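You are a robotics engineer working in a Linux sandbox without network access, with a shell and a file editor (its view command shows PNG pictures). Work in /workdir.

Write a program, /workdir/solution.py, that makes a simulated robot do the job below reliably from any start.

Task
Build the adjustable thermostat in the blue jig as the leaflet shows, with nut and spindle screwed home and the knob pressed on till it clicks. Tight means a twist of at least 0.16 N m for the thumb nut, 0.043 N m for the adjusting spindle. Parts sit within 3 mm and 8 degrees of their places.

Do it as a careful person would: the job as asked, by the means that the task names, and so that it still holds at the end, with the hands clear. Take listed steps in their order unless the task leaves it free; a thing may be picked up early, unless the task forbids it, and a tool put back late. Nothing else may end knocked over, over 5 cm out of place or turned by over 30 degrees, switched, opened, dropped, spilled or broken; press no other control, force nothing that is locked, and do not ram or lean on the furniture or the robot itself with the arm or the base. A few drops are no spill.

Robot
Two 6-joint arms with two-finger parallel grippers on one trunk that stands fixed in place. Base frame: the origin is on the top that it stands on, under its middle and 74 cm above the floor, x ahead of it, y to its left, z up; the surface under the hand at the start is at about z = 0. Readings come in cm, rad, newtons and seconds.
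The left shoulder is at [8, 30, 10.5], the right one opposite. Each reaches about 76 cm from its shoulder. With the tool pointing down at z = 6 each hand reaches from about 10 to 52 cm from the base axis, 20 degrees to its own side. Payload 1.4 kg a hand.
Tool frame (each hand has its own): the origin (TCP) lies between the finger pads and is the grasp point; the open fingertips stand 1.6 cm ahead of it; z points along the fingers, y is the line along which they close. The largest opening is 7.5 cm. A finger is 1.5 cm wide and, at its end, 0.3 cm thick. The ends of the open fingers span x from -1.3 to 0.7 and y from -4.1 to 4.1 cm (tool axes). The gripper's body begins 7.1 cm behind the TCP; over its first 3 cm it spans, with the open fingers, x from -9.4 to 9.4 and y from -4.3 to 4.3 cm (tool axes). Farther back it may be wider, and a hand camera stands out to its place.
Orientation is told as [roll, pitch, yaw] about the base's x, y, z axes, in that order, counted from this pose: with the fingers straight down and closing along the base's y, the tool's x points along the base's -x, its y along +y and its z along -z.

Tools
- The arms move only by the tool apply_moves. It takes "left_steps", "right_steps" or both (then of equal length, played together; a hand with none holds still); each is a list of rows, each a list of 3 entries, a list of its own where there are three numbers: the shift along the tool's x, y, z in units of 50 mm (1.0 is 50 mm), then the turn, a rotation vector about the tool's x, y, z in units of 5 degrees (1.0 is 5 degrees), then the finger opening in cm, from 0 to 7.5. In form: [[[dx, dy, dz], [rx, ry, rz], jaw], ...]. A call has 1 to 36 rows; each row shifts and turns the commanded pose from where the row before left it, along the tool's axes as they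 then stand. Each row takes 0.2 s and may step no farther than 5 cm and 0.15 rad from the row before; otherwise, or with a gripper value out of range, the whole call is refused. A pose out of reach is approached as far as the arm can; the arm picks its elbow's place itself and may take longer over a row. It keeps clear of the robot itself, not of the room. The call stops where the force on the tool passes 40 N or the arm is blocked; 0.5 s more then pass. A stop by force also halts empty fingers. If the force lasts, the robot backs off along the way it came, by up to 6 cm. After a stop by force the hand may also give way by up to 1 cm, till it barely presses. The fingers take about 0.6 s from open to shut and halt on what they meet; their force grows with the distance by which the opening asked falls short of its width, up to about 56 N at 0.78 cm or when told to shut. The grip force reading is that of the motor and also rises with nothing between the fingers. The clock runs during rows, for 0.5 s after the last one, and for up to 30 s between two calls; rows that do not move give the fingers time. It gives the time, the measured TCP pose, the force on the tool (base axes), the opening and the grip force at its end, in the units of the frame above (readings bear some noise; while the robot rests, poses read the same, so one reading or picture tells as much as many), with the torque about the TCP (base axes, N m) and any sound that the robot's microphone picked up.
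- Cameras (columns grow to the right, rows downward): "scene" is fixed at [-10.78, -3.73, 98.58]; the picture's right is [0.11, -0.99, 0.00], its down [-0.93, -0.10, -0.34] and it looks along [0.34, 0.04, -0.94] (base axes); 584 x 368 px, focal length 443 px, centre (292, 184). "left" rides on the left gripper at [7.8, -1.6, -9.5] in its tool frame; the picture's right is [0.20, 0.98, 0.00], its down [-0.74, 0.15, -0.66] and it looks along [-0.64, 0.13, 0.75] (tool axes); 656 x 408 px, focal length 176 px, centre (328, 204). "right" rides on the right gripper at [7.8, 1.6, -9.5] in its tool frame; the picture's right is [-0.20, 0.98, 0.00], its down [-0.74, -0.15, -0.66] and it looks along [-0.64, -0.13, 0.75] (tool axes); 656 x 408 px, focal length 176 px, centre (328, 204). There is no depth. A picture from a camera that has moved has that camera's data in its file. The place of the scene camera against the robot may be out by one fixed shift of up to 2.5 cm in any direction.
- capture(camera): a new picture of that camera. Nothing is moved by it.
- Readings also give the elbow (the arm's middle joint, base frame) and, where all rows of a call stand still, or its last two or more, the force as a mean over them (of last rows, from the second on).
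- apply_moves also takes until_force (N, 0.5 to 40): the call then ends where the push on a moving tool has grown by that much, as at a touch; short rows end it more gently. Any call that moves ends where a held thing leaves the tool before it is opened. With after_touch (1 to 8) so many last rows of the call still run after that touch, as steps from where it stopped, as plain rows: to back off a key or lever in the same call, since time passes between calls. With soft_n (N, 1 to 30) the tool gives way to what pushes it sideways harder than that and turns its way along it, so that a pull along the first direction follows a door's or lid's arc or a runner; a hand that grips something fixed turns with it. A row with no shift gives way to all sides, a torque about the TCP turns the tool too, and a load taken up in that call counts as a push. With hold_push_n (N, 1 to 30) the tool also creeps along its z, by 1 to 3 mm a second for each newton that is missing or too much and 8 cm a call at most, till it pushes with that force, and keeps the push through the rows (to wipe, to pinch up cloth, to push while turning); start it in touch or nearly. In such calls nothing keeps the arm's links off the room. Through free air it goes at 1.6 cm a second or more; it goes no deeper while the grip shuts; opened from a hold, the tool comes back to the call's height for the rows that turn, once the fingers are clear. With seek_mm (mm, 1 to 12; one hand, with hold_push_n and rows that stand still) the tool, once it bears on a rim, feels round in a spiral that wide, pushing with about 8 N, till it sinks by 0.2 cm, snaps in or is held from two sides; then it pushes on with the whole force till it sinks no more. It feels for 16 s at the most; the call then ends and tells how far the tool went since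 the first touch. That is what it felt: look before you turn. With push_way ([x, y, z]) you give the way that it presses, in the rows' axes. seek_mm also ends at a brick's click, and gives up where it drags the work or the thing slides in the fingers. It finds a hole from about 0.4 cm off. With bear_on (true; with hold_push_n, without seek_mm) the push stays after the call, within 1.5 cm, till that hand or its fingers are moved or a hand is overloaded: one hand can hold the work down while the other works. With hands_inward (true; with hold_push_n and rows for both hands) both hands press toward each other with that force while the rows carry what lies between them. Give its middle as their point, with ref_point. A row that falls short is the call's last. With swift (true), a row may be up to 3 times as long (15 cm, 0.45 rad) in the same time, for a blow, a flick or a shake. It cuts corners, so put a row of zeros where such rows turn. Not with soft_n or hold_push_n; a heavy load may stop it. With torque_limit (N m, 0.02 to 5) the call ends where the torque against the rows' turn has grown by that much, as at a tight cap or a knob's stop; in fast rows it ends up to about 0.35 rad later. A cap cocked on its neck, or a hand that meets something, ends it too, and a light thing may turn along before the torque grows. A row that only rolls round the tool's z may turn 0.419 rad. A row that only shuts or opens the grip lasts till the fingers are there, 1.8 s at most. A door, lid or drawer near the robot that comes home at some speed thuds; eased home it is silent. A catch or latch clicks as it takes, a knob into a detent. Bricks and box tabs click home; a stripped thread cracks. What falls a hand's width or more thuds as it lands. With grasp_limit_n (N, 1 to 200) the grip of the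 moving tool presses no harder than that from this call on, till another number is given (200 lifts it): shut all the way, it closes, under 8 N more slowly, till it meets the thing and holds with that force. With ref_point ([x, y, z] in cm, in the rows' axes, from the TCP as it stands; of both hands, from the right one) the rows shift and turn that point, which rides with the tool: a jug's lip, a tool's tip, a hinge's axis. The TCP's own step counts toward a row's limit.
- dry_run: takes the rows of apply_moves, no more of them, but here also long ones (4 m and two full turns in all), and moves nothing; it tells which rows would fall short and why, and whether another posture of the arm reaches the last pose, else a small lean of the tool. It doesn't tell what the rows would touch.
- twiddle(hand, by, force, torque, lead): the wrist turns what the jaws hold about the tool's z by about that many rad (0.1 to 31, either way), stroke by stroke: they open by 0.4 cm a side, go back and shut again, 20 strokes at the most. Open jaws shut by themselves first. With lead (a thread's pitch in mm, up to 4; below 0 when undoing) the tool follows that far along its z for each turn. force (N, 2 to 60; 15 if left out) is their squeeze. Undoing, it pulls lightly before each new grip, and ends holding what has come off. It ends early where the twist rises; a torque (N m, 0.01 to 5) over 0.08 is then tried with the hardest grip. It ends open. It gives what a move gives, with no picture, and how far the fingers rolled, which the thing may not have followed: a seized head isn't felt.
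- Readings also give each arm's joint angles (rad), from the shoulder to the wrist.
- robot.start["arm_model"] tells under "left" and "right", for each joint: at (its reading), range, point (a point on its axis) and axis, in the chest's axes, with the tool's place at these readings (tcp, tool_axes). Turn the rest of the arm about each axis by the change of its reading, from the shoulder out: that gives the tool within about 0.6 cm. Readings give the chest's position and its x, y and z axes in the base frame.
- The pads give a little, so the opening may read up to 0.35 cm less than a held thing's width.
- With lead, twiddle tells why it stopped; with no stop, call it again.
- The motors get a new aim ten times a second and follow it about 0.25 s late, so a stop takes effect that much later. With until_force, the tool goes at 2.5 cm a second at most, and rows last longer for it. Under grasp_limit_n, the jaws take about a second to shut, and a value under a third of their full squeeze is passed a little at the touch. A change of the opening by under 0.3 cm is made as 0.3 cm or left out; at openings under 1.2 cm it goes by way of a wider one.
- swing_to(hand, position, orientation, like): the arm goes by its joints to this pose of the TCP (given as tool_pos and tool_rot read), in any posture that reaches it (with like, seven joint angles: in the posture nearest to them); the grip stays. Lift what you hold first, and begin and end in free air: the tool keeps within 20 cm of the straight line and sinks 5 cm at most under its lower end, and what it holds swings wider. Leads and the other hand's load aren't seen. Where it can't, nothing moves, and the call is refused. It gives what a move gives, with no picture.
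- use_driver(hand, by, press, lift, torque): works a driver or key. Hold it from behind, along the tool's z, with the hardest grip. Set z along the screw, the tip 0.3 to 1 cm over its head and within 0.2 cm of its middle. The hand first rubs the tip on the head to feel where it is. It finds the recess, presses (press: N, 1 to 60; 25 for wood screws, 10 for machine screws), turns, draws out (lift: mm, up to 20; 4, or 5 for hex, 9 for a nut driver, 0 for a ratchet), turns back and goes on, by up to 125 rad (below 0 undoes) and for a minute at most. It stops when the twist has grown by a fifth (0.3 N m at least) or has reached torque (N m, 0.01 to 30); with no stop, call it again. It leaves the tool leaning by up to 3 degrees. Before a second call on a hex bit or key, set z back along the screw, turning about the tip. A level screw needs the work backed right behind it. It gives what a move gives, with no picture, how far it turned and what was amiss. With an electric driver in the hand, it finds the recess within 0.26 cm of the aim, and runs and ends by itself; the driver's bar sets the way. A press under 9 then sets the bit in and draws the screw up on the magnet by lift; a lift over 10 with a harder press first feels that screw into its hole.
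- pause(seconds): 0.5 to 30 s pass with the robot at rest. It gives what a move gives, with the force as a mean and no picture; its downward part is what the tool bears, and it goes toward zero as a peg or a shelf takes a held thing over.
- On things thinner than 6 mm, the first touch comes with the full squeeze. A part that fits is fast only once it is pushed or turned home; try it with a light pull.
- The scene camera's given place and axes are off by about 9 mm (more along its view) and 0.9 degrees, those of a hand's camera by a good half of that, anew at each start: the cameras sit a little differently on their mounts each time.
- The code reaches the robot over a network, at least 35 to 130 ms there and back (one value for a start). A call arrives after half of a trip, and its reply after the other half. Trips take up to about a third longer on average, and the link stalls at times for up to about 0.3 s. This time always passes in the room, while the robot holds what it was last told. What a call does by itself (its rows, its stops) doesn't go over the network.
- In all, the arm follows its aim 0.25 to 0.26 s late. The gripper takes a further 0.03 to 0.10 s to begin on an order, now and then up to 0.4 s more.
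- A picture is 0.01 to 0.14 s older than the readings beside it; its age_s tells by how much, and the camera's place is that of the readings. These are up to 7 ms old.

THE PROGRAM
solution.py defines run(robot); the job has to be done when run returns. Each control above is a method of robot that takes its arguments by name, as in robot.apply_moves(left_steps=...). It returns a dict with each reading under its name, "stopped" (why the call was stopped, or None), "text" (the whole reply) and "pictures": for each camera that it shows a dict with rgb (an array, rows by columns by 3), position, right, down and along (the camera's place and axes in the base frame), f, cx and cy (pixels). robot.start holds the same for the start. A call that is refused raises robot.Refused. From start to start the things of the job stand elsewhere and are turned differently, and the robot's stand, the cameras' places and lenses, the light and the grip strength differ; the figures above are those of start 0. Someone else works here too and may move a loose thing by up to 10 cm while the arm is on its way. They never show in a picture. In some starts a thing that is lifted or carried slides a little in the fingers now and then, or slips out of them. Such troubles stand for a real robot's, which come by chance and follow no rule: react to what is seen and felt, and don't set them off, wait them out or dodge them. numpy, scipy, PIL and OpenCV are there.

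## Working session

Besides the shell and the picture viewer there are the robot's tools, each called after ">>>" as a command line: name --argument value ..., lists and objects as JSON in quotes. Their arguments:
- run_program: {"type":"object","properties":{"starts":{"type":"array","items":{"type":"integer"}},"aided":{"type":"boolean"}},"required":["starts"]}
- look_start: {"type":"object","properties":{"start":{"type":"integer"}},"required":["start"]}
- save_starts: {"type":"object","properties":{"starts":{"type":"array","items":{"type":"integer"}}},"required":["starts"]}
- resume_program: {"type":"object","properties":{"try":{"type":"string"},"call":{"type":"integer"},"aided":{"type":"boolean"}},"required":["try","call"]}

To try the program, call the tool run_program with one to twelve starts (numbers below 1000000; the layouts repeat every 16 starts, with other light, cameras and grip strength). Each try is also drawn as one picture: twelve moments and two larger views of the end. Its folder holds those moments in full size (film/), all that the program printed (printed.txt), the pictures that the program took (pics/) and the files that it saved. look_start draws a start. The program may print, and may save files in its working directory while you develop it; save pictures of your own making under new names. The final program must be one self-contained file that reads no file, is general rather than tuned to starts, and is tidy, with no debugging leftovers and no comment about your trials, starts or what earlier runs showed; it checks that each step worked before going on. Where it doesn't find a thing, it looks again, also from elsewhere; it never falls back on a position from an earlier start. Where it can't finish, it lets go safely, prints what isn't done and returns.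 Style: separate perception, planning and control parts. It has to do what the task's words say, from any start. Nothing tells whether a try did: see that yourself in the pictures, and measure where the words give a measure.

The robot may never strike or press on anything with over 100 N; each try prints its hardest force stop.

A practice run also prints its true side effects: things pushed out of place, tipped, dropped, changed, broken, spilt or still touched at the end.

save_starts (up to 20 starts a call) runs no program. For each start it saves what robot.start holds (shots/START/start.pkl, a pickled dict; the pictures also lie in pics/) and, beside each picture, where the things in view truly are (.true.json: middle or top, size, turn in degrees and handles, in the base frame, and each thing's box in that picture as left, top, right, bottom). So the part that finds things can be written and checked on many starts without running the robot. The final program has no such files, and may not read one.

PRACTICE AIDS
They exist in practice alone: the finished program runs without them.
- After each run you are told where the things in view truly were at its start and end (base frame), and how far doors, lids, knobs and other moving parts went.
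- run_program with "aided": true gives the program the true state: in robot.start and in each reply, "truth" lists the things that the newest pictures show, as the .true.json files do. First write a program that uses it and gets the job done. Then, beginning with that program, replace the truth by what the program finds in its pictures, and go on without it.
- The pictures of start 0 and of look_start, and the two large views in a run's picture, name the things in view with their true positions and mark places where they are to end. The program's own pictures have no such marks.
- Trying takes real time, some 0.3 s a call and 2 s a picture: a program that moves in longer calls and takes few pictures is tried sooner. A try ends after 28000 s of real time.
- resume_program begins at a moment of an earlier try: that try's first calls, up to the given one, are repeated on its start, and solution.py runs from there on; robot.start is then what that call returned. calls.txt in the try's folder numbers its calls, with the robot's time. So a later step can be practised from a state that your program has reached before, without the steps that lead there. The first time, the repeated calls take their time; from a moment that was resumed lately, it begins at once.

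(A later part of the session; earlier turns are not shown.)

```bash
cd /workdir && ls && wc -l src/*.py && cat build.py && cat sol_full.py && cat harness.py
```

```text
__pycache__
am.py
am_left.pkl
am_right.pkl
ba.pkl
ba.py
ba0.py
ba1.py
bav.py
build.py
cams0.pkl
dev.py
e1.py
e2.py
e3.py
e4.py
e5.py
e_tmp.py
ed.py
fb.pkl
fb.py
final.py
fing.pkl
fingH.pkl
harness.py
mont.py
old
pics
pm.py
py
runs
shots
sol_full.py
sol_noscrew.py
solution.py
src
start0
t1.py
t10.py
t11.py
t12.py
t13.py
t14.py
t15.py
t16.py
t17.py
t18.py
t19.py
t2.py
t20.py
t21.py
t22.py
t23.py
t24.py
t25.py
t26.py
t27.py
t28.py
t3.py
t30.py
t31.py
t32.py
t33.pkl
t33.py
t34.py
t35.py
t4.py
t40.py
t41.py
t42.py
t43.py
t5.py
t6.py
t7.py
t8.py
t9.pkl
t9.py
v
vw.py
   300 src/a_geometry.py
    90 src/b_models.py
   429 src/c_fit.py
   294 src/d_find.py
    78 src/e_kinematics.py
   289 src/f_arm.py
   179 src/g_scene.py
   288 src/h_plan.py
   556 src/i_job.py
  2503 total
"""Joins src/*.py into one file."""
import glob,re,sys
out=[]
for f in sorted(glob.glob('/workdir/src/[a-i]_*.py')):
    t=open(f).read()
    t=re.sub(r'^from [a-i]_\w+ import \*\n','',t,flags=re.M)
    out.append(t.strip('\n'))
open(sys.argv[1] if len(sys.argv)>1 else '/workdir/final.py','w').write('\n\n\n'.join(out)+'\n')
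import sys; sys.path.insert(0,'/workdir')
from harness import *
def run(robot):
    robot=start(robot); job=Job(robot)
    try:
        job.set_up(); job.take_stock()
        for step in STEPS[:NSTEPS]: job.carry_out(step)
    except Exception: log(traceback.format_exc()[-600:],loud=True)
    log('END',len(job.stack),[f'{a.backlash*1e3:.1f}' for a in job.rig.arms],loud=True)
    job.withdraw()
NSTEPS=15
"""Development only: logging, overlays, checkpoints."""
import sys,os,pickle,time,json,glob,traceback
sys.path[:0]=['/workdir/src','/workdir']
import i_job
from i_job import *
np.set_printoptions(precision=2,suppress=True,linewidth=200)
T0=time.time()
class Proxy:
    def __init__(s,robot,calls=0): s.__dict__.update(robot=robot,calls=calls,start=robot.start,Refused=robot.Refused,truth={},last=robot.start); s.note(robot.start)
    def note(s,r):
        tr=r.get('truth') or []
        if isinstance(tr,dict): tr=tr.get('things',[])
        s.now=tr
        for t in tr:
            k=(t['name'],)+(tuple(np.round(t['centre'][:2])) if 'spacer' in t['name'] else ()); s.truth[k]=t
    def __getattr__(s,name):
        f=getattr(s.robot,name)
        def g(**k):
            s.calls+=1; r=f(**k); s.note(r)
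            if 'time' in r: s.last=r
            if name not in('capture','dry_run'):
                if r.get('stopped') or any(w in r['text'].lower() for w in ('short','click','crack','thud','sound','hear')):
                    log('TEXT',name,r.get('stopped'),[l for l in r['text'].split('\n') if l and not l.startswith(('left_','right_','chest','time'))],[k for k in r if k not in s.start and k!='truth'])
            return r
        return g
ROBOT=[None]; LOG=[None]
def log(*a,loud=False):
    if LOG[0] is None: LOG[0]=open('log.txt','w')
    r=ROBOT[0]; line=f"[{r.calls if r else 0} {time.time()-T0:.0f}s] "+' '.join(f'{x:.2f}' if isinstance(x,float) else str(x) for x in a)
    print(line,file=LOG[0],flush=True)
    if loud: print(line)
SH={**{k:v for k,v in SHAPES.items()},'f0':FINGERS[0],'f1':FINGERS[1]}; SHID={id(v):k for k,v in SH.items()}
class P(pickle.Pickler):
    def persistent_id(s,o):
        if isinstance(o,Proxy): return 'robot'
        if isinstance(o,Shape): return SHID.get(id(o))
class U(pickle.Unpickler):
    def persistent_load(s,k): return ROBOT[0] if k=='robot' else SH[k]
def save(name,o):
    with open(name,'wb') as f: P(f).dump(o)
def load(name):
    with open(name,'rb') as f: return U(f).load()
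def overlay(c,focus=None,s=3,half=(75,60),dots=True):
    cs=c if isinstance(c,list) else [c]
    v=cs[0].view; im=cv2.resize(v.rgb[:,:,::-1].astype('u1'),None,fx=s,fy=s,interpolation=cv2.INTER_CUBIC)
    for c in cs if dots else []:
      for p,o,k,cl,u in zip(c.pixels,c.offsets,c.contrast,c.clear,c.usable):
        if not u: continue
        col=(0,255,0) if (abs(o)<.8 and k>9) else (0,0,255)
        if not cl: col=(255,255,0) if col[1] else (255,0,255)
        cv2.circle(im,tuple(int(x) for x in ((p+.5)*s*16-8)),9,col,-1,cv2.LINE_AA,4)
    if focus is not None:
        x,y=np.clip(v.project(focus)[0],half,v.size-half).astype(int); im=im[(y-half[1])*s:(y+half[1])*s,(x-half[0])*s:(x+half[0])*s]
    return np.ascontiguousarray(im[::-1,::-1])
FOCUS=[None]; N=[0]
def safely(hook,*a,**k):
    try: hook(*a,**k)
    except Exception: log('HOOKERROR',traceback.format_exc()[-300:])
def wrap_method(cls,name,after=None,before=None):
    f=getattr(cls,name)
    def g(self,*a,**k):
        if before: safely(before,self,*a,**k)
        t=time.time(); r=f(self,*a,**k)
        if after: safely(after,self,r,time.time()-t,*a,**k)
        return r
    setattr(cls,name,g)
def sig(b,f): return np.sqrt(np.diag(b.of(f)))*[10,10,10,1e3,1e3,1e3]
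MM=np.array([10,10,10,1e3,1e3,1e3])
def V(t): return '['+' '.join(f'{x:.1f}' for x in t[:3])+'|'+' '.join(f'{x:.0f}' for x in t[3:])+']'
def after_fit(s,fit,dt,views,*a,**k):
    N[0]+=1; p=FOCUS[0] if FOCUS[0] in s.parts else None; os.makedirs('dbg',exist_ok=True)
    ims=[overlay(cs,p.middle,4) if p else overlay(cs,None,2) for v in views for cs in [[c for c in fit.contours if c.view is v]]]
    im=np.hstack(ims); cv2.putText(im,f'{N[0]} {p.name if p else ""}',(4,16),0,.6,(0,255,255),1); cv2.imwrite(f'dbg/{N[0]:04d}.jpg',im,[1,88])
    txt=' '.join(f'{b.name[:5]}={fit.match(b,faint=b is p):.2f}/{fit.seen(b,faint=b is p):.0f}' for b in ([p,s.fixtures['jig']] if p else list(s.fixtures.values())) if fit.seen(b,faint=True))
    hands=' '.join(a.side[0]+V(fit.moved[a.hand]*MM) for a in s.rig.arms if a.hand in fit.moved)
    if p and p in [a.load for a in s.rig.arms]: txt+=' '+truth_miss(p,s)
    log(f'  look{N[0]}',txt,hands,*(['part',V(twist_between(CFG['was'],p.local)*MM),'sig',V(sig(s.belief,p))] if p else []))
    JOB[0] and watch_stack(JOB[0])
JOB=[None]; LASTT={}
def watch_stack(job):
    for p in job.stack:
        if p.name=='spacer': continue
        for t in ROBOT[0].now:
            if NAMES.get(t['name'])==p.name:
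                now=np.r_[t['centre'],0 if p.name in ROUND else t['yaw'],t['tilt']]; old=LASTT.setdefault(p.name,now)
                if (np.abs(now-old)>[.15,.15,.15,1.5,1.5]).any(): log('MOVED',p.name,old,'->',now); LASTT[p.name]=now
def before_fit(s,views,*a,**k):
    once=CFG.pop('once',None); CFG['was']=FOCUS[0] and FOCUS[0].local
    if CFG.get('keep') or once:
        os.makedirs('dbg',exist_ok=True)
        for v in views: v.__dict__.pop('tints',None); v.__dict__.pop('ridges',None)
        save(f'dbg/{N[0]+1:04d}{once or ""}.pkl',(s,views,FOCUS[0]))
CFG={}
def instrument():
    wrap_method(Scene,'fit',after_fit,before_fit)
    wrap_method(Scene,'fit_fingers',lambda s,r,dt,arm:log('fingers',arm.side,arm.gap,r,arm.camera.local[:3,3],sig(s.belief,arm.camera).round(1)))
    st={}
    wrap_method(Arm,'settle',lambda s,r,dt,frame,goal,tol,*a:log('  settle',r,ROBOT[0].calls-st['n'],V(st['m']),'->',V(miss_of(frame,goal)*MM)),lambda s,frame,goal,*a:st.update(n=ROBOT[0].calls,m=miss_of(frame,goal)*MM))
    wrap_method(Arm,'shut',lambda s,r,dt,f:log('shut',s.gap,ROBOT[0].last[s.side+'_grasp_force']))
    wrap_method(Planner,'route',lambda s,r,dt,arm,goal,*a,**k:log('route',arm.side,len(r or ''),f'{dt:.1f}s',arm.hand_pose(goal)[:3,3].round(1)))
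    wrap_method(Planner,'viewpoint',lambda s,r,dt,arm,target,*a,**k:log('viewpoint',arm.side,f'{dt:.1f}s',target.mean(0),None if r is None else (arm.hand_pose(r[-1])@arm.camera.local)[:3,3]-target.mean(0)))
    def tr(s,r,dt,part,start,*a,**k):
        log('transfer',part.name,start[:3,3],f'{dt:.1f}s',st.pop('asked',0),st.pop('no',0),*([None] if r is None else [r.merit,r.arm.side,'contact',carry(r.hold,[0,0,TIP]),'toolz',(start@r.hold)[:3,2],'toolx',(start@r.hold)[:3,0],(r.goal@r.hold)[:3,0]]))
    wrap_method(Planner,'transfer',tr)
    wrap_method(Arm,'objection',lambda s,r,dt,p:r and len(p)!=12 and log('objection',len(p),r[:230]))
    def pl(s,r,dt,step,**k):
        if not CFG.get('pulses'): return
        I=lambda v:' '.join(f'{x*1e3:5.1f}' for x in v); l=ROBOT[0].last
        log('      pulse',I(step),'|',I(s.q-st['q']),'| dz',I(s.dead_zone[(step>0).astype(int),np.arange(6)]/DEAD_ZONE/1e3),l[s.side+'_ft_force'])
    wrap_method(Arm,'_pulse',pl,lambda s,step:st.update(q=s.q.copy()))
    wrap_method(Job,'pick',lambda s,r,dt,part,way:log('PICKED',part.name,way.arm.side,way.arm.gap,near_truth(part)),lambda s,part,*a,**k:FOCUS.__setitem__(0,part))
    def rl(s,r,dt,part,views,fit,*a):
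        if r is not fit: log('RELOCATE',part.name,len(views),f'{fit.match(part,faint=True):.2f} -> {r.match(part,faint=True):.2f}/{r.seen(part,faint=True)}',V(twist_between(st['rl'],part.local)*MM),truth_miss(part,s))
    wrap_method(Scene,'relocate',rl,lambda s,part,*a:st.update(rl=part.local))
    def me(s,fit,dt,part,where,views):
        FOCUS[0]=part; st['me']=f'{fit.match(part,faint=True):.2f}/{fit.seen(part,faint=True)}x{len(views)}'; st['mv']=views
        cv2.imwrite(f'dbg/{N[0]:04d}m.jpg',np.hstack([overlay(c,part.middle,4,(50,50)) for c in fit.contours]),[1,88])
    wrap_method(Scene,'measure',me)
    def ex(s,r,dt,part,*a):
        step=next(x for x in STEPS[len(s.stack)::-1] if x.name==part.name)
        log('EXAMINE',part.name,st['me'],f'{r:.2f}',V(twist_between(s.on_guide(step,step.seat),part.world)*MM),f'tilt {np.degrees(tilt_of(inverse(s.foot)@part.world)):.1f}',near_truth(part))
        for v in st['mv']: v.__dict__.pop('tints',None); v.__dict__.pop('ridges',None)
        save(f'dbg/{N[0]:04d}exam.pkl',(s.scene,st['mv'],part))
    wrap_method(Job,'examine',ex)
    wrap_method(Job,'lower',lambda s,r,dt,arm,step,*a:log('LOWER',step.name,r,f'{s.height_of(arm.load)-step.release:.2f}'))
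    wrap_method(Planner,'way_out',lambda s,r,dt,arm:log('WAYOUT',arm.side,r is not None,arm.hand.place))
    def idn(s,r,dt,stills,name,*a):
        log('IDENT',name,len(stills),f'{dt:.1f}s',[f'{g.score:.2f}' for g in st['g'][:3]],len(r[1]),*([r[0].place,f'{np.degrees(yaw_of(r[0].world)):.0f}/{np.degrees(tilt_of(r[0].world)):.0f}',near_truth(r[0],True)] if r[0] else [None]))
    wrap_method(Scene,'identify',idn)
    import g_scene; gp=g_scene.guess_part
    def gp2(*a): st['g']=gp(*a); return st['g']
    g_scene.guess_part=gp2
    def fs(s,r,dt,views,*a):
        log('SCENERY',r,f'{dt:.1f}s',{n:f.place[:2] for n,f in s.fixtures.items()},[(l.place[:2],int(np.degrees(yaw_of(l.world)))) for l in s.leaflets])
    wrap_method(Scene,'find_scenery',fs,lambda s,views,*a:save('scenery.pkl',(s,views)))
    def ns(s,r,dt,stills):
        out=[]
        for x in stills:
            x=copy.copy(x); x.__dict__.pop('tints'); x.__dict__.pop('untold'); out.append(x)
        save('stills.pkl',(s,out,ROBOT[0].truth))
    wrap_method(Scene,'note_strangers',ns)
    wrap_method(Job,'fit_part',None,lambda s,step:JOB.__setitem__(0,s))
    wrap_method(Job,'wind',lambda s,r,dt,arm,th,c,idle,stride:log('WIND',r,stride,f'h {s.height_of(s.stack[-1]):.2f}',st.pop('tw'),near_truth(s.stack[-1])),lambda *a:st.update(tw=[]))
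    wrap_method(Arm,'trace',lambda s,r,dt,c:st.get('tw',[]).append(r))
    wrap_method(Arm,'push',lambda s,r,dt,p,f,q:log('PUSH',f,ROBOT[0].last[s.side+'_ft_force'],s.load.place,near_truth(s.load)))
    def co(s,r,dt,step):
        log('DONE',step.name,near_truth(s.stack[-1]),near_truth(s.stack[0])); checkpoint(s,len(s.stack))
    wrap_method(Job,'carry_out',co)
    wrap_method(Job,'take_stock',lambda s,r,dt:checkpoint(s,0))
    def fh(s):
        if sys.exc_info()[1] and sys.exc_info()[1] is not st.get('exc'):
            st['exc']=sys.exc_info()[1]; log('RECOVER',sys.exc_info()[1],near_truth(FOCUS[0]) if FOCUS[0] else ''); checkpoint(s,f'r{ROBOT[0].calls}')
    wrap_method(Job,'free_hands',None,fh)
    wrap_method(Job,'check_load',None,lambda *a:CFG.update(once='load'))
    wrap_method(Arm,'may_take',lambda s,r,dt,q:st.update(asked=st.get('asked',0)+1,no=st.get('no',0)+(not r)))
def truth_miss(part,scene):
    ts=[t for t in ROBOT[0].now if NAMES.get(t['name'])==part.name]
    if not ts: return ''
    t=min(ts,key=lambda t:np.linalg.norm(part.middle-t['centre'])); d=t['centre']-part.middle
    return 'HELD[%.0f %.0f %.0f|%.0f/%.0f]'%(*d*10,t['tilt'],np.degrees(tilt_of(part.world)))
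def near_truth(part,all=False):
    r=ROBOT[0]; ts=[t for t in (r.truth.values() if all else r.now) if NAMES.get(t['name'])==part.name]
    if not ts: return 'unseen'
    t=min(ts,key=lambda t:np.linalg.norm(part.middle-t['centre'])); return f"T{t['centre']} {t['yaw']:.0f}/{t['tilt']:.0f} z{t['foot_top_z']}"
NAMES={'thermostat bracket':'bracket','bimetal strip':'bimetal','ceramic push pin':'pin','ceramic spacer':'spacer','copper contact blade':'copper','brass contact blade':'brass','steel bridge':'bridge','washer':'washer','red stop ring':'ring','thumb nut':'nut','adjusting spindle':'spindle','black knob':'knob','square ceramic tube':'tube'}
def truth_pose(t):
    n=NAMES[t['name']]; c=np.array(t['centre'],float); y=np.radians(t['yaw'])
    if n=='spindle' and t['tilt']>45: return pose([c[0],c[1],.9],y)@pose(rotation=[0,-np.pi/2,0])@pose([0,0,-2.34])
    return pose([c[0],c[1],1.4 if n=='brass' and t['foot_top_z'][0]>.5 else t['foot_top_z'][0]],y)@pose([-SHAPES[n].middle[0],0,0])
def start(robot,**cfg):
    CFG.update(cfg); instrument(); ROBOT[0]=Proxy(robot); return ROBOT[0]
def checkpoint(job,name):
    save(f'ck_{name}.pkl',(job,ROBOT[0].calls,ROBOT[0].truth)); log('CHECKPOINT',name,'call',ROBOT[0].calls)
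def resume(path):
    job,ROBOT[0].__dict__['calls'],ROBOT[0].__dict__['truth']=load(path); return job
def add_truth_parts(job,truth):
    jig=job.scene.fixtures['jig']; p=jig.place
    true=np.array([27.5 if p[0]>25 else 22.5,np.round((p[1]-1)/5)*5+1,0]); fix=jig.world@inverse(pose(true,-np.pi/2))
    for t in truth.values():
        if t['name'] in NAMES:
            part=job.scene.add_part(NAMES[t['name']],fix@truth_pose(t))
    return fix
def tell(r,side):
    log('REPLY',{k.replace(side+'_',''):v for k,v in r.items() if (k.startswith(side) and 'elbow' not in k) or k in('stopped','time','sound')})
    log('TEXT',' / '.join(l for l in r['text'].split('\n') if not l.startswith(('left_','right_','chest','time')))[:900])
def truths(job,*names):
    r=ROBOT[0]; log('TRUTH',[(NAMES[t['name']],t['centre'],t['yaw'],t['tilt'],t['foot_top_z']) for t in r.now if NAMES.get(t['name']) in names])
```

```bash
cd /workdir && cat src/a_geometry.py src/b_models.py
```

```text
"""Builds the adjustable thermostat in the blue jig.

Lengths are in cm, angles in rad, forces in N.  The file has four parts:
geometry (poses and solid models), perception (finding and measuring things in
pictures), control (moving the soft arms exactly) and planning (what to do).
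"""
import collections
import contextlib
import copy
import functools
import itertools

import cv2
import numpy as np
from scipy.spatial import cKDTree
from scipy.spatial.transform import Rotation
from scipy.special import ndtr

# =============================================================================
# Geometry: poses
# =============================================================================

UP = np.array([0.0, 0.0, 1.0])
TOOL_DOWN = np.diag([-1.0, 1.0, -1.0])


def unit(v):
    v = np.asarray(v, float)
    return v / np.maximum(np.linalg.norm(v, axis=-1, keepdims=True), 1e-12)


def turn(vector):
    """Rotation matrix of a rotation vector."""
    return cv2.Rodrigues(np.asarray(vector, float))[0]


def turn_of(matrix):
    """Rotation vector of a rotation matrix."""
    return Rotation.from_matrix(matrix).as_rotvec()


def pose(place=(0, 0, 0), rotation=None):
    """4x4 pose from a place and a rotation matrix, rotation vector or yaw."""
    result = np.eye(4)
    result[:3, 3] = place
    if rotation is not None:
        rotation = np.asarray(rotation, float)
        if rotation.ndim == 0:
            rotation = rotation * UP
        result[:3, :3] = rotation if rotation.ndim == 2 else turn(rotation)
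    return result


def inverse(t):
    return pose(-t[:3, :3].T @ t[:3, 3], t[:3, :3].T)


def carry(t, points):
    return np.asarray(points, float) @ t[:3, :3].T + t[:3, 3]


def carry_all(poses, points):
    return points @ np.swapaxes(poses[..., :3, :3], -1, -2) + poses[..., None, :3, 3]


def twist_between(a, b):
    """Shift and turn, in the axes of a, that lead from pose a to pose b."""
    step = inverse(a) @ b
    return np.r_[step[:3, 3], turn_of(step[:3, :3])]


def twist_rates(t):
    """The twist of a frame that rides at this pose on another, for each unit of the other's twist."""
    rates = np.eye(6)
    rates[:3, 3:] = np.cross(np.eye(3), t[:3, 3]).T
    return np.kron(np.eye(2), t[:3, :3].T) @ rates


def yaw_of(t):
    return np.arctan2(t[1, 0], t[0, 0])


def tilt_of(t):
    return np.arccos(np.clip(t[2, 2], -1, 1))


def wrap(angle, period=2 * np.pi):
    return (angle + period / 2) % period - period / 2


# =============================================================================
# Geometry: solid models
# =============================================================================

class Prism:
    """A convex piece along z, with holes that reach down from its top."""
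    SIDES = 16

    def __init__(self, low, high, paint=None, holes=(), corners=None, centre=None, radii=None):
        self.low, self.high, self.paint, self.holes = low, high, paint, holes
        self.corners = None if corners is None else np.array(corners, float)
        self.centre = None if centre is None else np.array(centre, float)
        self.radii = radii

    def slope(self):
        return (self.radii[0] - self.radii[1]) / (self.high - self.low)

    def planes(self, as_hole=False):
        """Rows (normal, offset) with normal . p <= offset inside."""
        rows = [[0, 0, 1, self.high], [0, 0, -1, -self.low]]
        if self.corners is not None:
            for a, b in zip(self.corners, np.roll(self.corners, -1, 0)):
                normal = unit([b[1] - a[1], a[0] - b[0]])
                rows.append([*normal, 0, normal @ a])
            return np.array(rows)
        shrink = 1.0 if as_hole else np.cos(np.pi / self.SIDES)
        for angle in np.arange(self.SIDES) * 2 * np.pi / self.SIDES:
            normal = np.array([np.cos(angle), np.sin(angle)])
            slope = self.slope() * shrink
            rows.append([*normal, slope, normal @ self.centre + self.radii[0] * shrink + slope * self.low])
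        return np.array(rows)

    def edges(self, step, as_hole=False):
        """Rows (point, tangent, normal of one face, normal of the other)."""
        rows = []
        side = -1.0 if as_hole else 1.0

        def shares(length):
            count = max(2, int(length / step + 0.637))
            return (np.arange(count) + 0.5) / count

        def add(points, tangent, first, second):
            rows.append(np.hstack(np.broadcast_arrays(points, tangent, first, second)))

        for level, (z, cap) in enumerate(((self.low, -UP), (self.high, UP))):
            if self.corners is None:
                angle = 2 * np.pi * shares(2 * np.pi * self.radii[level])
                out = np.c_[np.cos(angle), np.sin(angle), 0 * angle]
                add(np.r_[self.centre, z] + self.radii[level] * out, np.cross(UP, out), cap,
                    side * unit(out + self.slope() * UP))
                continue
            for a, b in zip(self.corners, np.roll(self.corners, -1, 0)):
                along = np.r_[b - a, 0]
                add(np.r_[a, z] + shares(np.linalg.norm(along))[:, None] * along, unit(along), cap,
                    side * np.cross(unit(along), UP))
        if self.corners is not None:
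            normals = side * self.planes()[2:, :3]
            height = self.high - self.low
            for i, corner in enumerate(self.corners):
                add(np.r_[corner, self.low] + shares(height)[:, None] * height * UP, UP, normals[i], normals[i - 1])
        return np.vstack(rows)

    def outline(self, eye, step):
        """Points, tangents and normals on the two lines where a round side turns away from the eye."""
        count = max(1, int((self.high - self.low) / step + 0.637))
        share = (np.arange(count) + 0.5) / count
        z = self.low + share * (self.high - self.low)
        radius = self.radii[0] + share * (self.radii[1] - self.radii[0])
        towards = eye[:2] - self.centre
        cosine = (radius[0] - self.slope() * (eye[2] - z[0])) / max(np.linalg.norm(towards), 1e-6)
        if abs(cosine) >= 1:
            return np.zeros((0, 9))
        rows = []
        for angle in np.arctan2(towards[1], towards[0]) + np.array([1, -1]) * np.arccos(cosine):
            out = np.array([np.cos(angle), np.sin(angle), 0])
            points = np.r_[self.centre, 0] + radius[:, None] * out + z[:, None] * UP
            rows.append(np.hstack(np.broadcast_arrays(points, unit(UP - self.slope() * out),
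                                                      unit(out + self.slope() * UP))))
        return np.vstack(rows)


class Hull:
    """A convex piece given by its corners and its faces (lists of corner numbers)."""
    holes, radii = (), None

    def __init__(self, corners, faces, paint=None):
        self.corners, self.faces, self.paint = np.array(corners, float), faces, paint

    def planes(self):
        rows = []
        for face in self.faces:
            points = self.corners[list(face)]
            normal = np.linalg.svd(points - points.mean(0))[2][2]
            normal *= np.sign(normal @ (points.mean(0) - self.corners.mean(0)))
            rows.append([*normal, (points @ normal).min()])
        return np.array(rows)

    def edges(self, step):
        rows, normals = [], self.planes()[:, :3]
        for i, j in itertools.combinations(range(len(self.faces)), 2):
            shared = sorted(set(self.faces[i]) & set(self.faces[j]))
            if len(shared) == 2:
                a, b = self.corners[shared]
                count = max(2, int(np.linalg.norm(b - a) / step + 0.637))
                points = a + ((np.arange(count) + 0.5) / count)[:, None] * (b - a)
                rows.append(np.hstack(np.broadcast_arrays(points, unit(b - a), normals[i], normals[j])))
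        return np.vstack(rows)


def block(x0, x1, y0, y1, low, high, paint=None, holes=()):
    return Prism(low, high, paint, holes, corners=[(x0, y0), (x1, y0), (x1, y1), (x0, y1)])


def square(x, y, half, low, high, paint=None, holes=()):
    return block(x - half, x + half, y - half, y + half, low, high, paint, holes)


def disc(x, y, radius, low, high, paint=None, holes=(), top=None):
    return Prism(low, high, paint, holes, centre=(x, y), radii=(radius, radius if top is None else top))


def taper(x0, x1, half0, half1, low, high, paint=None):
    return Prism(low, high, paint, corners=[(x0, -half0), (x1, -half1), (x1, half1), (x0, half0)])


def ray_span(planes, eye, rays):
    """Where rays from the eye enter and leave a convex piece, in ray lengths."""
    speed = rays @ planes[:, :3].T
    speed[np.abs(speed) < 1e-9] = 1e-9
    at = (planes[:, 3] - planes[:, :3] @ eye) / speed
    return np.where(speed < 0, at, -np.inf).max(1), np.where(speed > 0, at, np.inf).min(1)


class Shape:
    """A rigid thing made of convex pieces: gives its edges and what rays hit."""

    def __init__(self, pieces, step=0.08):
        self.pieces, self.step = pieces, step
        self.planes = [piece.planes() for piece in pieces]
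        self.hole_planes = [[hole.planes(True) for hole in piece.holes] for piece in pieces]
        for holes in itertools.chain(*self.hole_planes):
            holes[:2, 3] += 1e-3
        rows, self.balls = [], []
        for piece in pieces:
            own = piece.edges(step)
            middle = (own[:, :3].min(0) + own[:, :3].max(0)) / 2
            self.balls.append((middle, np.linalg.norm(own[:, :3] - middle, axis=1).max() + step))
            rows.append(np.vstack([own] + [hole.edges(step, True) for hole in piece.holes]))
        self.edges = np.vstack(rows)
        self.edges = self.edges[self._real_edges(self.edges)]
        self.box = np.array([self.edges[:, :3].min(0), self.edges[:, :3].max(0)])
        self.middle = self.box.mean(0)
        self.radius = np.linalg.norm(self.edges[:, :3] - self.middle, axis=1).max()

    def contains(self, points, margin=0.0):
        def within(planes, slack):
            return (points @ planes[:, :3].T <= planes[:, 3] + slack).all(1)
        result = np.zeros(len(points), bool)
        for planes, holes in zip(self.planes, self.hole_planes):
            inside = within(planes, margin)
            for hole in holes:
                inside &= ~within(hole, -margin)
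            result |= inside
        return result

    def _real_edges(self, rows):
        """Drops the edges along which two pieces join flush."""
        point, first, second = rows[:, :3], rows[:, 6:9], rows[:, 9:12]
        beside_first = self.contains(point + 0.04 * first - 0.04 * second)
        beside_second = self.contains(point - 0.04 * first + 0.04 * second)
        beyond = self.contains(point + 0.04 * first + 0.04 * second)
        return ~(beside_first ^ beside_second) | (beyond & ~(beside_first & beside_second))

    def cast(self, eye, rays):
        """Distance along each unit ray to the first hit (inf: none), and the piece hit."""
        nearest, which = np.full(len(rays), np.inf), np.full(len(rays), -1)
        for number, (middle, radius) in enumerate(self.balls):
            towards = middle - eye
            near = np.flatnonzero((rays @ towards) ** 2 > towards @ towards - radius ** 2)
            if not len(near):
                continue
            enter, leave = ray_span(self.planes[number], eye, rays[near])
            for hole in self.hole_planes[number]:
                hole_in, hole_out = ray_span(hole, eye, rays[near])
                enter = np.where((hole_in <= enter) & (enter < hole_out), hole_out, enter)
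            hit = (enter < leave) & (enter > 0) & (enter < nearest[near])
            nearest[near[hit]], which[near[hit]] = enter[hit], number
        return nearest, which

    def contour(self, eye):
        """Edge samples that face the eye: rows (point, tangent, outward normal), and whether
        each lies on the outline (True) or on a crease between two visible faces."""
        towards = eye - self.edges[:, :3]
        first = (towards * self.edges[:, 6:9]).sum(1) > 0
        second = (towards * self.edges[:, 9:12]).sum(1) > 0
        shown = first | second
        hidden_face = np.where(first[:, None], self.edges[:, 9:12], self.edges[:, 6:9])
        sides = [piece.outline(eye, self.step) for piece in self.pieces if piece.radii is not None]
        rows = np.vstack([np.c_[self.edges[:, :6], hidden_face][shown]] + sides)
        return rows, np.r_[(first ^ second)[shown], np.ones(len(rows) - shown.sum(), bool)]

    def distance(self, points, within):
        """A lower bound of each point's distance from the solid; holes count as filled."""
        result = np.full(len(points), float(within))
        for planes, (middle, radius) in zip(self.planes, self.balls):
            near = np.flatnonzero(((points - middle) ** 2).sum(1) < (radius + within) ** 2)
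            if len(near):
                lengths = np.linalg.norm(planes[:, :3], axis=1)
                result[near] = np.minimum(result[near], ((points[near] @ planes[:, :3].T - planes[:, 3]) / lengths).max(1))
        return result
from a_geometry import *
# =============================================================================
# Geometry: the kit and the hand
# =============================================================================
# The fixtures' x runs to the robot's right, their y away from it.  A part's z
# is its axis in the finished thermostat, and its x points from stud to post.

PLATE = 0.12          # thickness of the three blades
SPACER = 0.62         # height of a ceramic spacer
JIG_FLOOR = 1.9       # height of the pocket's floor
STUD_X, STUD_TOP, PAD_TOP, POST_TOP = -2.1, 4.2, 0.5, 2.76
CUP_X, CUP_TOP, BUSH_X, BUSH_TOP = 4.1, 0.7, 2.8, 0.7
BOARD_TOP, PEG_SEAT, RAIL_TOP, RACK_FLOOR = 1.6, 2.4, 1.4, 0.48
BOARD_PEGS = ((-4.4, -6.0), (0.0, -6.0), (4.4, -6.0), (-4.4, -1.2), (4.4, -1.2))
SPINDLE_HOLE = (4.4, 3.6)
TIP, TIP_NEAR, TIP_FAR = 1.6, 0.74, -0.37      # the finger's end, in the tool frame


def screws(x, y, z):
    return [disc(side * x, y, 0.345, z, z + 0.04, "screw") for side in (1, -1)]


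def peg(x, y, seat, spigot):
    return [disc(x, y, seat, BOARD_TOP, PEG_SEAT, "green"), disc(x, y, spigot, PEG_SEAT, 2.66, "green")]


def blade(paint, hole, arm, tail=None):
    pieces = [square(0, 0, 0.9, 0, PLATE, paint, [square(0, 0, hole, 0, PLATE)]), taper(0.9, *arm, 0, PLATE, paint)]
    return pieces + ([taper(-3.0, -0.9, tail, tail, 0, PLATE, paint)] if tail else [])


def annulus(paint, radius, bore, height):
    return [disc(0, 0, radius, 0, height, paint, [disc(0, 0, bore, 0, height)])]


def finger(side):
    """One finger; y counts from its pad.  Sections are (z, near x, far x, inner y, outer y)."""
    sections = ((TIP, TIP_NEAR, TIP_FAR, 0.0, 0.28), (-1.1, 0.75, -2.78, 0.067, 0.75),
                (-5.47, 0.75, -6.0, 0.356, 2.57), (-6.1, 0.75, -7.7, 0.42, 2.58))
    rings = [[(near, side * inner, z), (far, side * inner, z), (far, side * outer, z), (near, side * outer, z)]
             for z, near, far, inner, outer in sections]
    faces = [(0, 1, 2, 3), (4, 5, 6, 7), (0, 1, 5, 4), (1, 2, 6, 5), (2, 3, 7, 6), (3, 0, 4, 7)]
    return Shape([Hull(a + b, faces, "hand") for a, b in zip(rings, rings[1:])], 0.15)


SHAPES = {name: Shape(pieces, step) for name, step, pieces in (
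    ("jig", 0.12, [block(-6.3, 6.3, -2.6, 2.6, 0, 2.19, "blue", [block(-3.765, 3.765, -1.16, 1.16, JIG_FLOOR, 2.19)]),
                   disc(-4.3, -1.9, 0.49, 2.19, 2.21, "white"), *screws(5.41, 0, 2.19)]),
    ("board", 0.15, [block(-6.6, 6.6, -8.2, 8.2, 0, BOARD_TOP, "green",
                           [square(-4.4, 3.6, 0.475, 0.6, BOARD_TOP), disc(*SPINDLE_HOLE, 0.345, 0.6, BOARD_TOP),
                            disc(0, -1.1, 0.26, 0.9, BOARD_TOP)]),
                     *(piece for place in BOARD_PEGS[:3] for piece in peg(*place, 0.845, 0.565)),
                     *peg(*BOARD_PEGS[3], 0.5, 0.23), *peg(*BOARD_PEGS[4], 0.7, 0.25), *screws(5.6, 7.22, BOARD_TOP)]),
    ("rack", 0.15, [block(-4.4, 4.4, -8.8, 8.8, 0, RACK_FLOOR, "green"), *screws(3.6, 0, RACK_FLOOR),
                    *(block(x - 0.2, x + 0.2, -8.6, 8.6, RACK_FLOOR, RAIL_TOP - 0.02, "green") for x in (-1.5, 1.5))]),
    ("bracket", 0.08, [block(-3.7, 3.7, -1.1, 1.1, 0, 0.29, "steel"), block(-3.2, 0.58, -1.0, 1.0, 0.29, PAD_TOP, "steel"),
                       square(STUD_X, 0, 0.245, PAD_TOP, 2.9, "steel"), disc(STUD_X, 0, 0.25, 2.9, 4.02, "steel"),
                       disc(STUD_X, 0, 0.25, 4.02, STUD_TOP - 0.03, "steel", top=0.15),
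                       block(2.96, 3.65, -0.6, 0.6, 0.29, POST_TOP, "steel"), disc(3.3, 0, 0.2, POST_TOP, 3.29, "steel"),
                       disc(3.3, 0, 0.2, 3.29, 3.44, "steel", top=0.11)]),
    ("bimetal", 0.08, blade("zinc", 0.3, (4.6, 0.65, 0.55))
     + [disc(CUP_X, 0, 0.4, PLATE, CUP_TOP, "zinc", [disc(CUP_X, 0, 0.28, 0.2, CUP_TOP)])]),
    ("copper", 0.08, blade("copper", 0.473, (3.5, 0.455, 0.352), 0.325) + [disc(3.1, 0, 0.2, PLATE, 0.39, "steel")]),
    ("brass", 0.08, blade("brass", 0.473, (4.4, 0.455, 0.26), 0.405)),
    ("bridge", 0.08, [block(-1.0, 6.0, -0.9, 0.9, 0, 0.19, "steel",
                            [square(0, 0, 0.3, 0, 0.19), disc(5.4, 0, 0.25, 0, 0.19), disc(BUSH_X, 0, 0.33, 0, 0.19)]),
                      disc(BUSH_X, 0, 0.65, 0.19, BUSH_TOP, "brass", [disc(BUSH_X, 0, 0.41, 0.19, BUSH_TOP)])]),
    ("spacer", 0.08, annulus("white", 1.105, 0.665, SPACER)),
    ("washer", 0.06, annulus("steel", 0.705, 0.32, 0.17)),
    ("ring", 0.08, annulus("red", 1.21, 0.39, 0.42)),
    ("nut", 0.08, [disc(0, 0, 0.6, 0, 0.3, "brass", [disc(0, 0, 0.3, 0, 0.3)]),
                   disc(0, 0, 1.19, 0.3, 1.19, "brass", [disc(0, 0, 0.3, 0.3, 1.19)])]),
    ("pin", 0.05, [disc(0, 0, 0.198, 0, 1.27, "white")]),
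    ("tube", 0.06, [square(0, 0, 0.425, 0, 2.08, "white", [square(0, 0, 0.286, 0, 2.08)])]),
    ("knob", 0.08, [disc(0, 0, 1.28, 0, 1.4, "black"), disc(0, 0, 1.28, 1.4, 1.7, "table", top=1.06)]),      # its top shines
    ("spindle", 0.08, [disc(0, 0, 0.28, 0, 1.0, "steel"), disc(0, 0, 0.5, 1.0, 2.0, "steel"),
                       disc(0, 0, 0.9, 2.0, 3.0, "steel"), disc(0, 0, 0.3, 3.0, 4.5, "steel"),
                       disc(0, 0, 0.3, 4.5, 4.68, "steel", top=0.15)]),
    ("palm", 2.0, [block(-9.6, 1.0, -6.3, 6.3, -7.6, -6.1, "hand"), block(-9.4, 0.4, -4.7, 4.7, -10.2, -7.6, "hand"),
                   disc(-4.5, 0, 3.3, -20.0, -10.2, "hand")]),
    ("stalk", 1.5, [block(6.9, 9.9, -3.0, 3.0, -12.0, -8.8, "hand"), block(-1.0, 6.9, -2.0, 2.0, -16.0, -10.5, "hand")]),
    ("leaflet", 3.0, [Hull([(x, y, z) for x in (-21.5, 21.5) for y, z in ((0, 0), (13.0, 27.0), (20.0, 0))],
                           [(0, 1, 2), (3, 4, 5), (0, 1, 4, 3), (1, 2, 5, 4), (2, 0, 3, 5)], "white")]),
    ("link", 3.0, [disc(0, 0, 4.2, -3.0, 30.0, "hand")]),
    ("foot", 3.0, [block(-5.0, 6.0, -5.5, 5.5, 0, 14.0, "hand")]),
    ("trunk", 3.0, [disc(0, 0, 5.0, 0, 4.5, "hand"), disc(0, 0, 4.0, 4.5, 60.0, "hand")]),
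)}
FINGERS = (finger(1), finger(-1))
ATTITUDES = {"upright": (0, 0, 0), "lying": (0, np.pi / 2, 0), "flipped": (np.pi, 0, 0)}
ROUND = ("spacer", "washer", "ring", "nut", "pin", "knob", "spindle")
```

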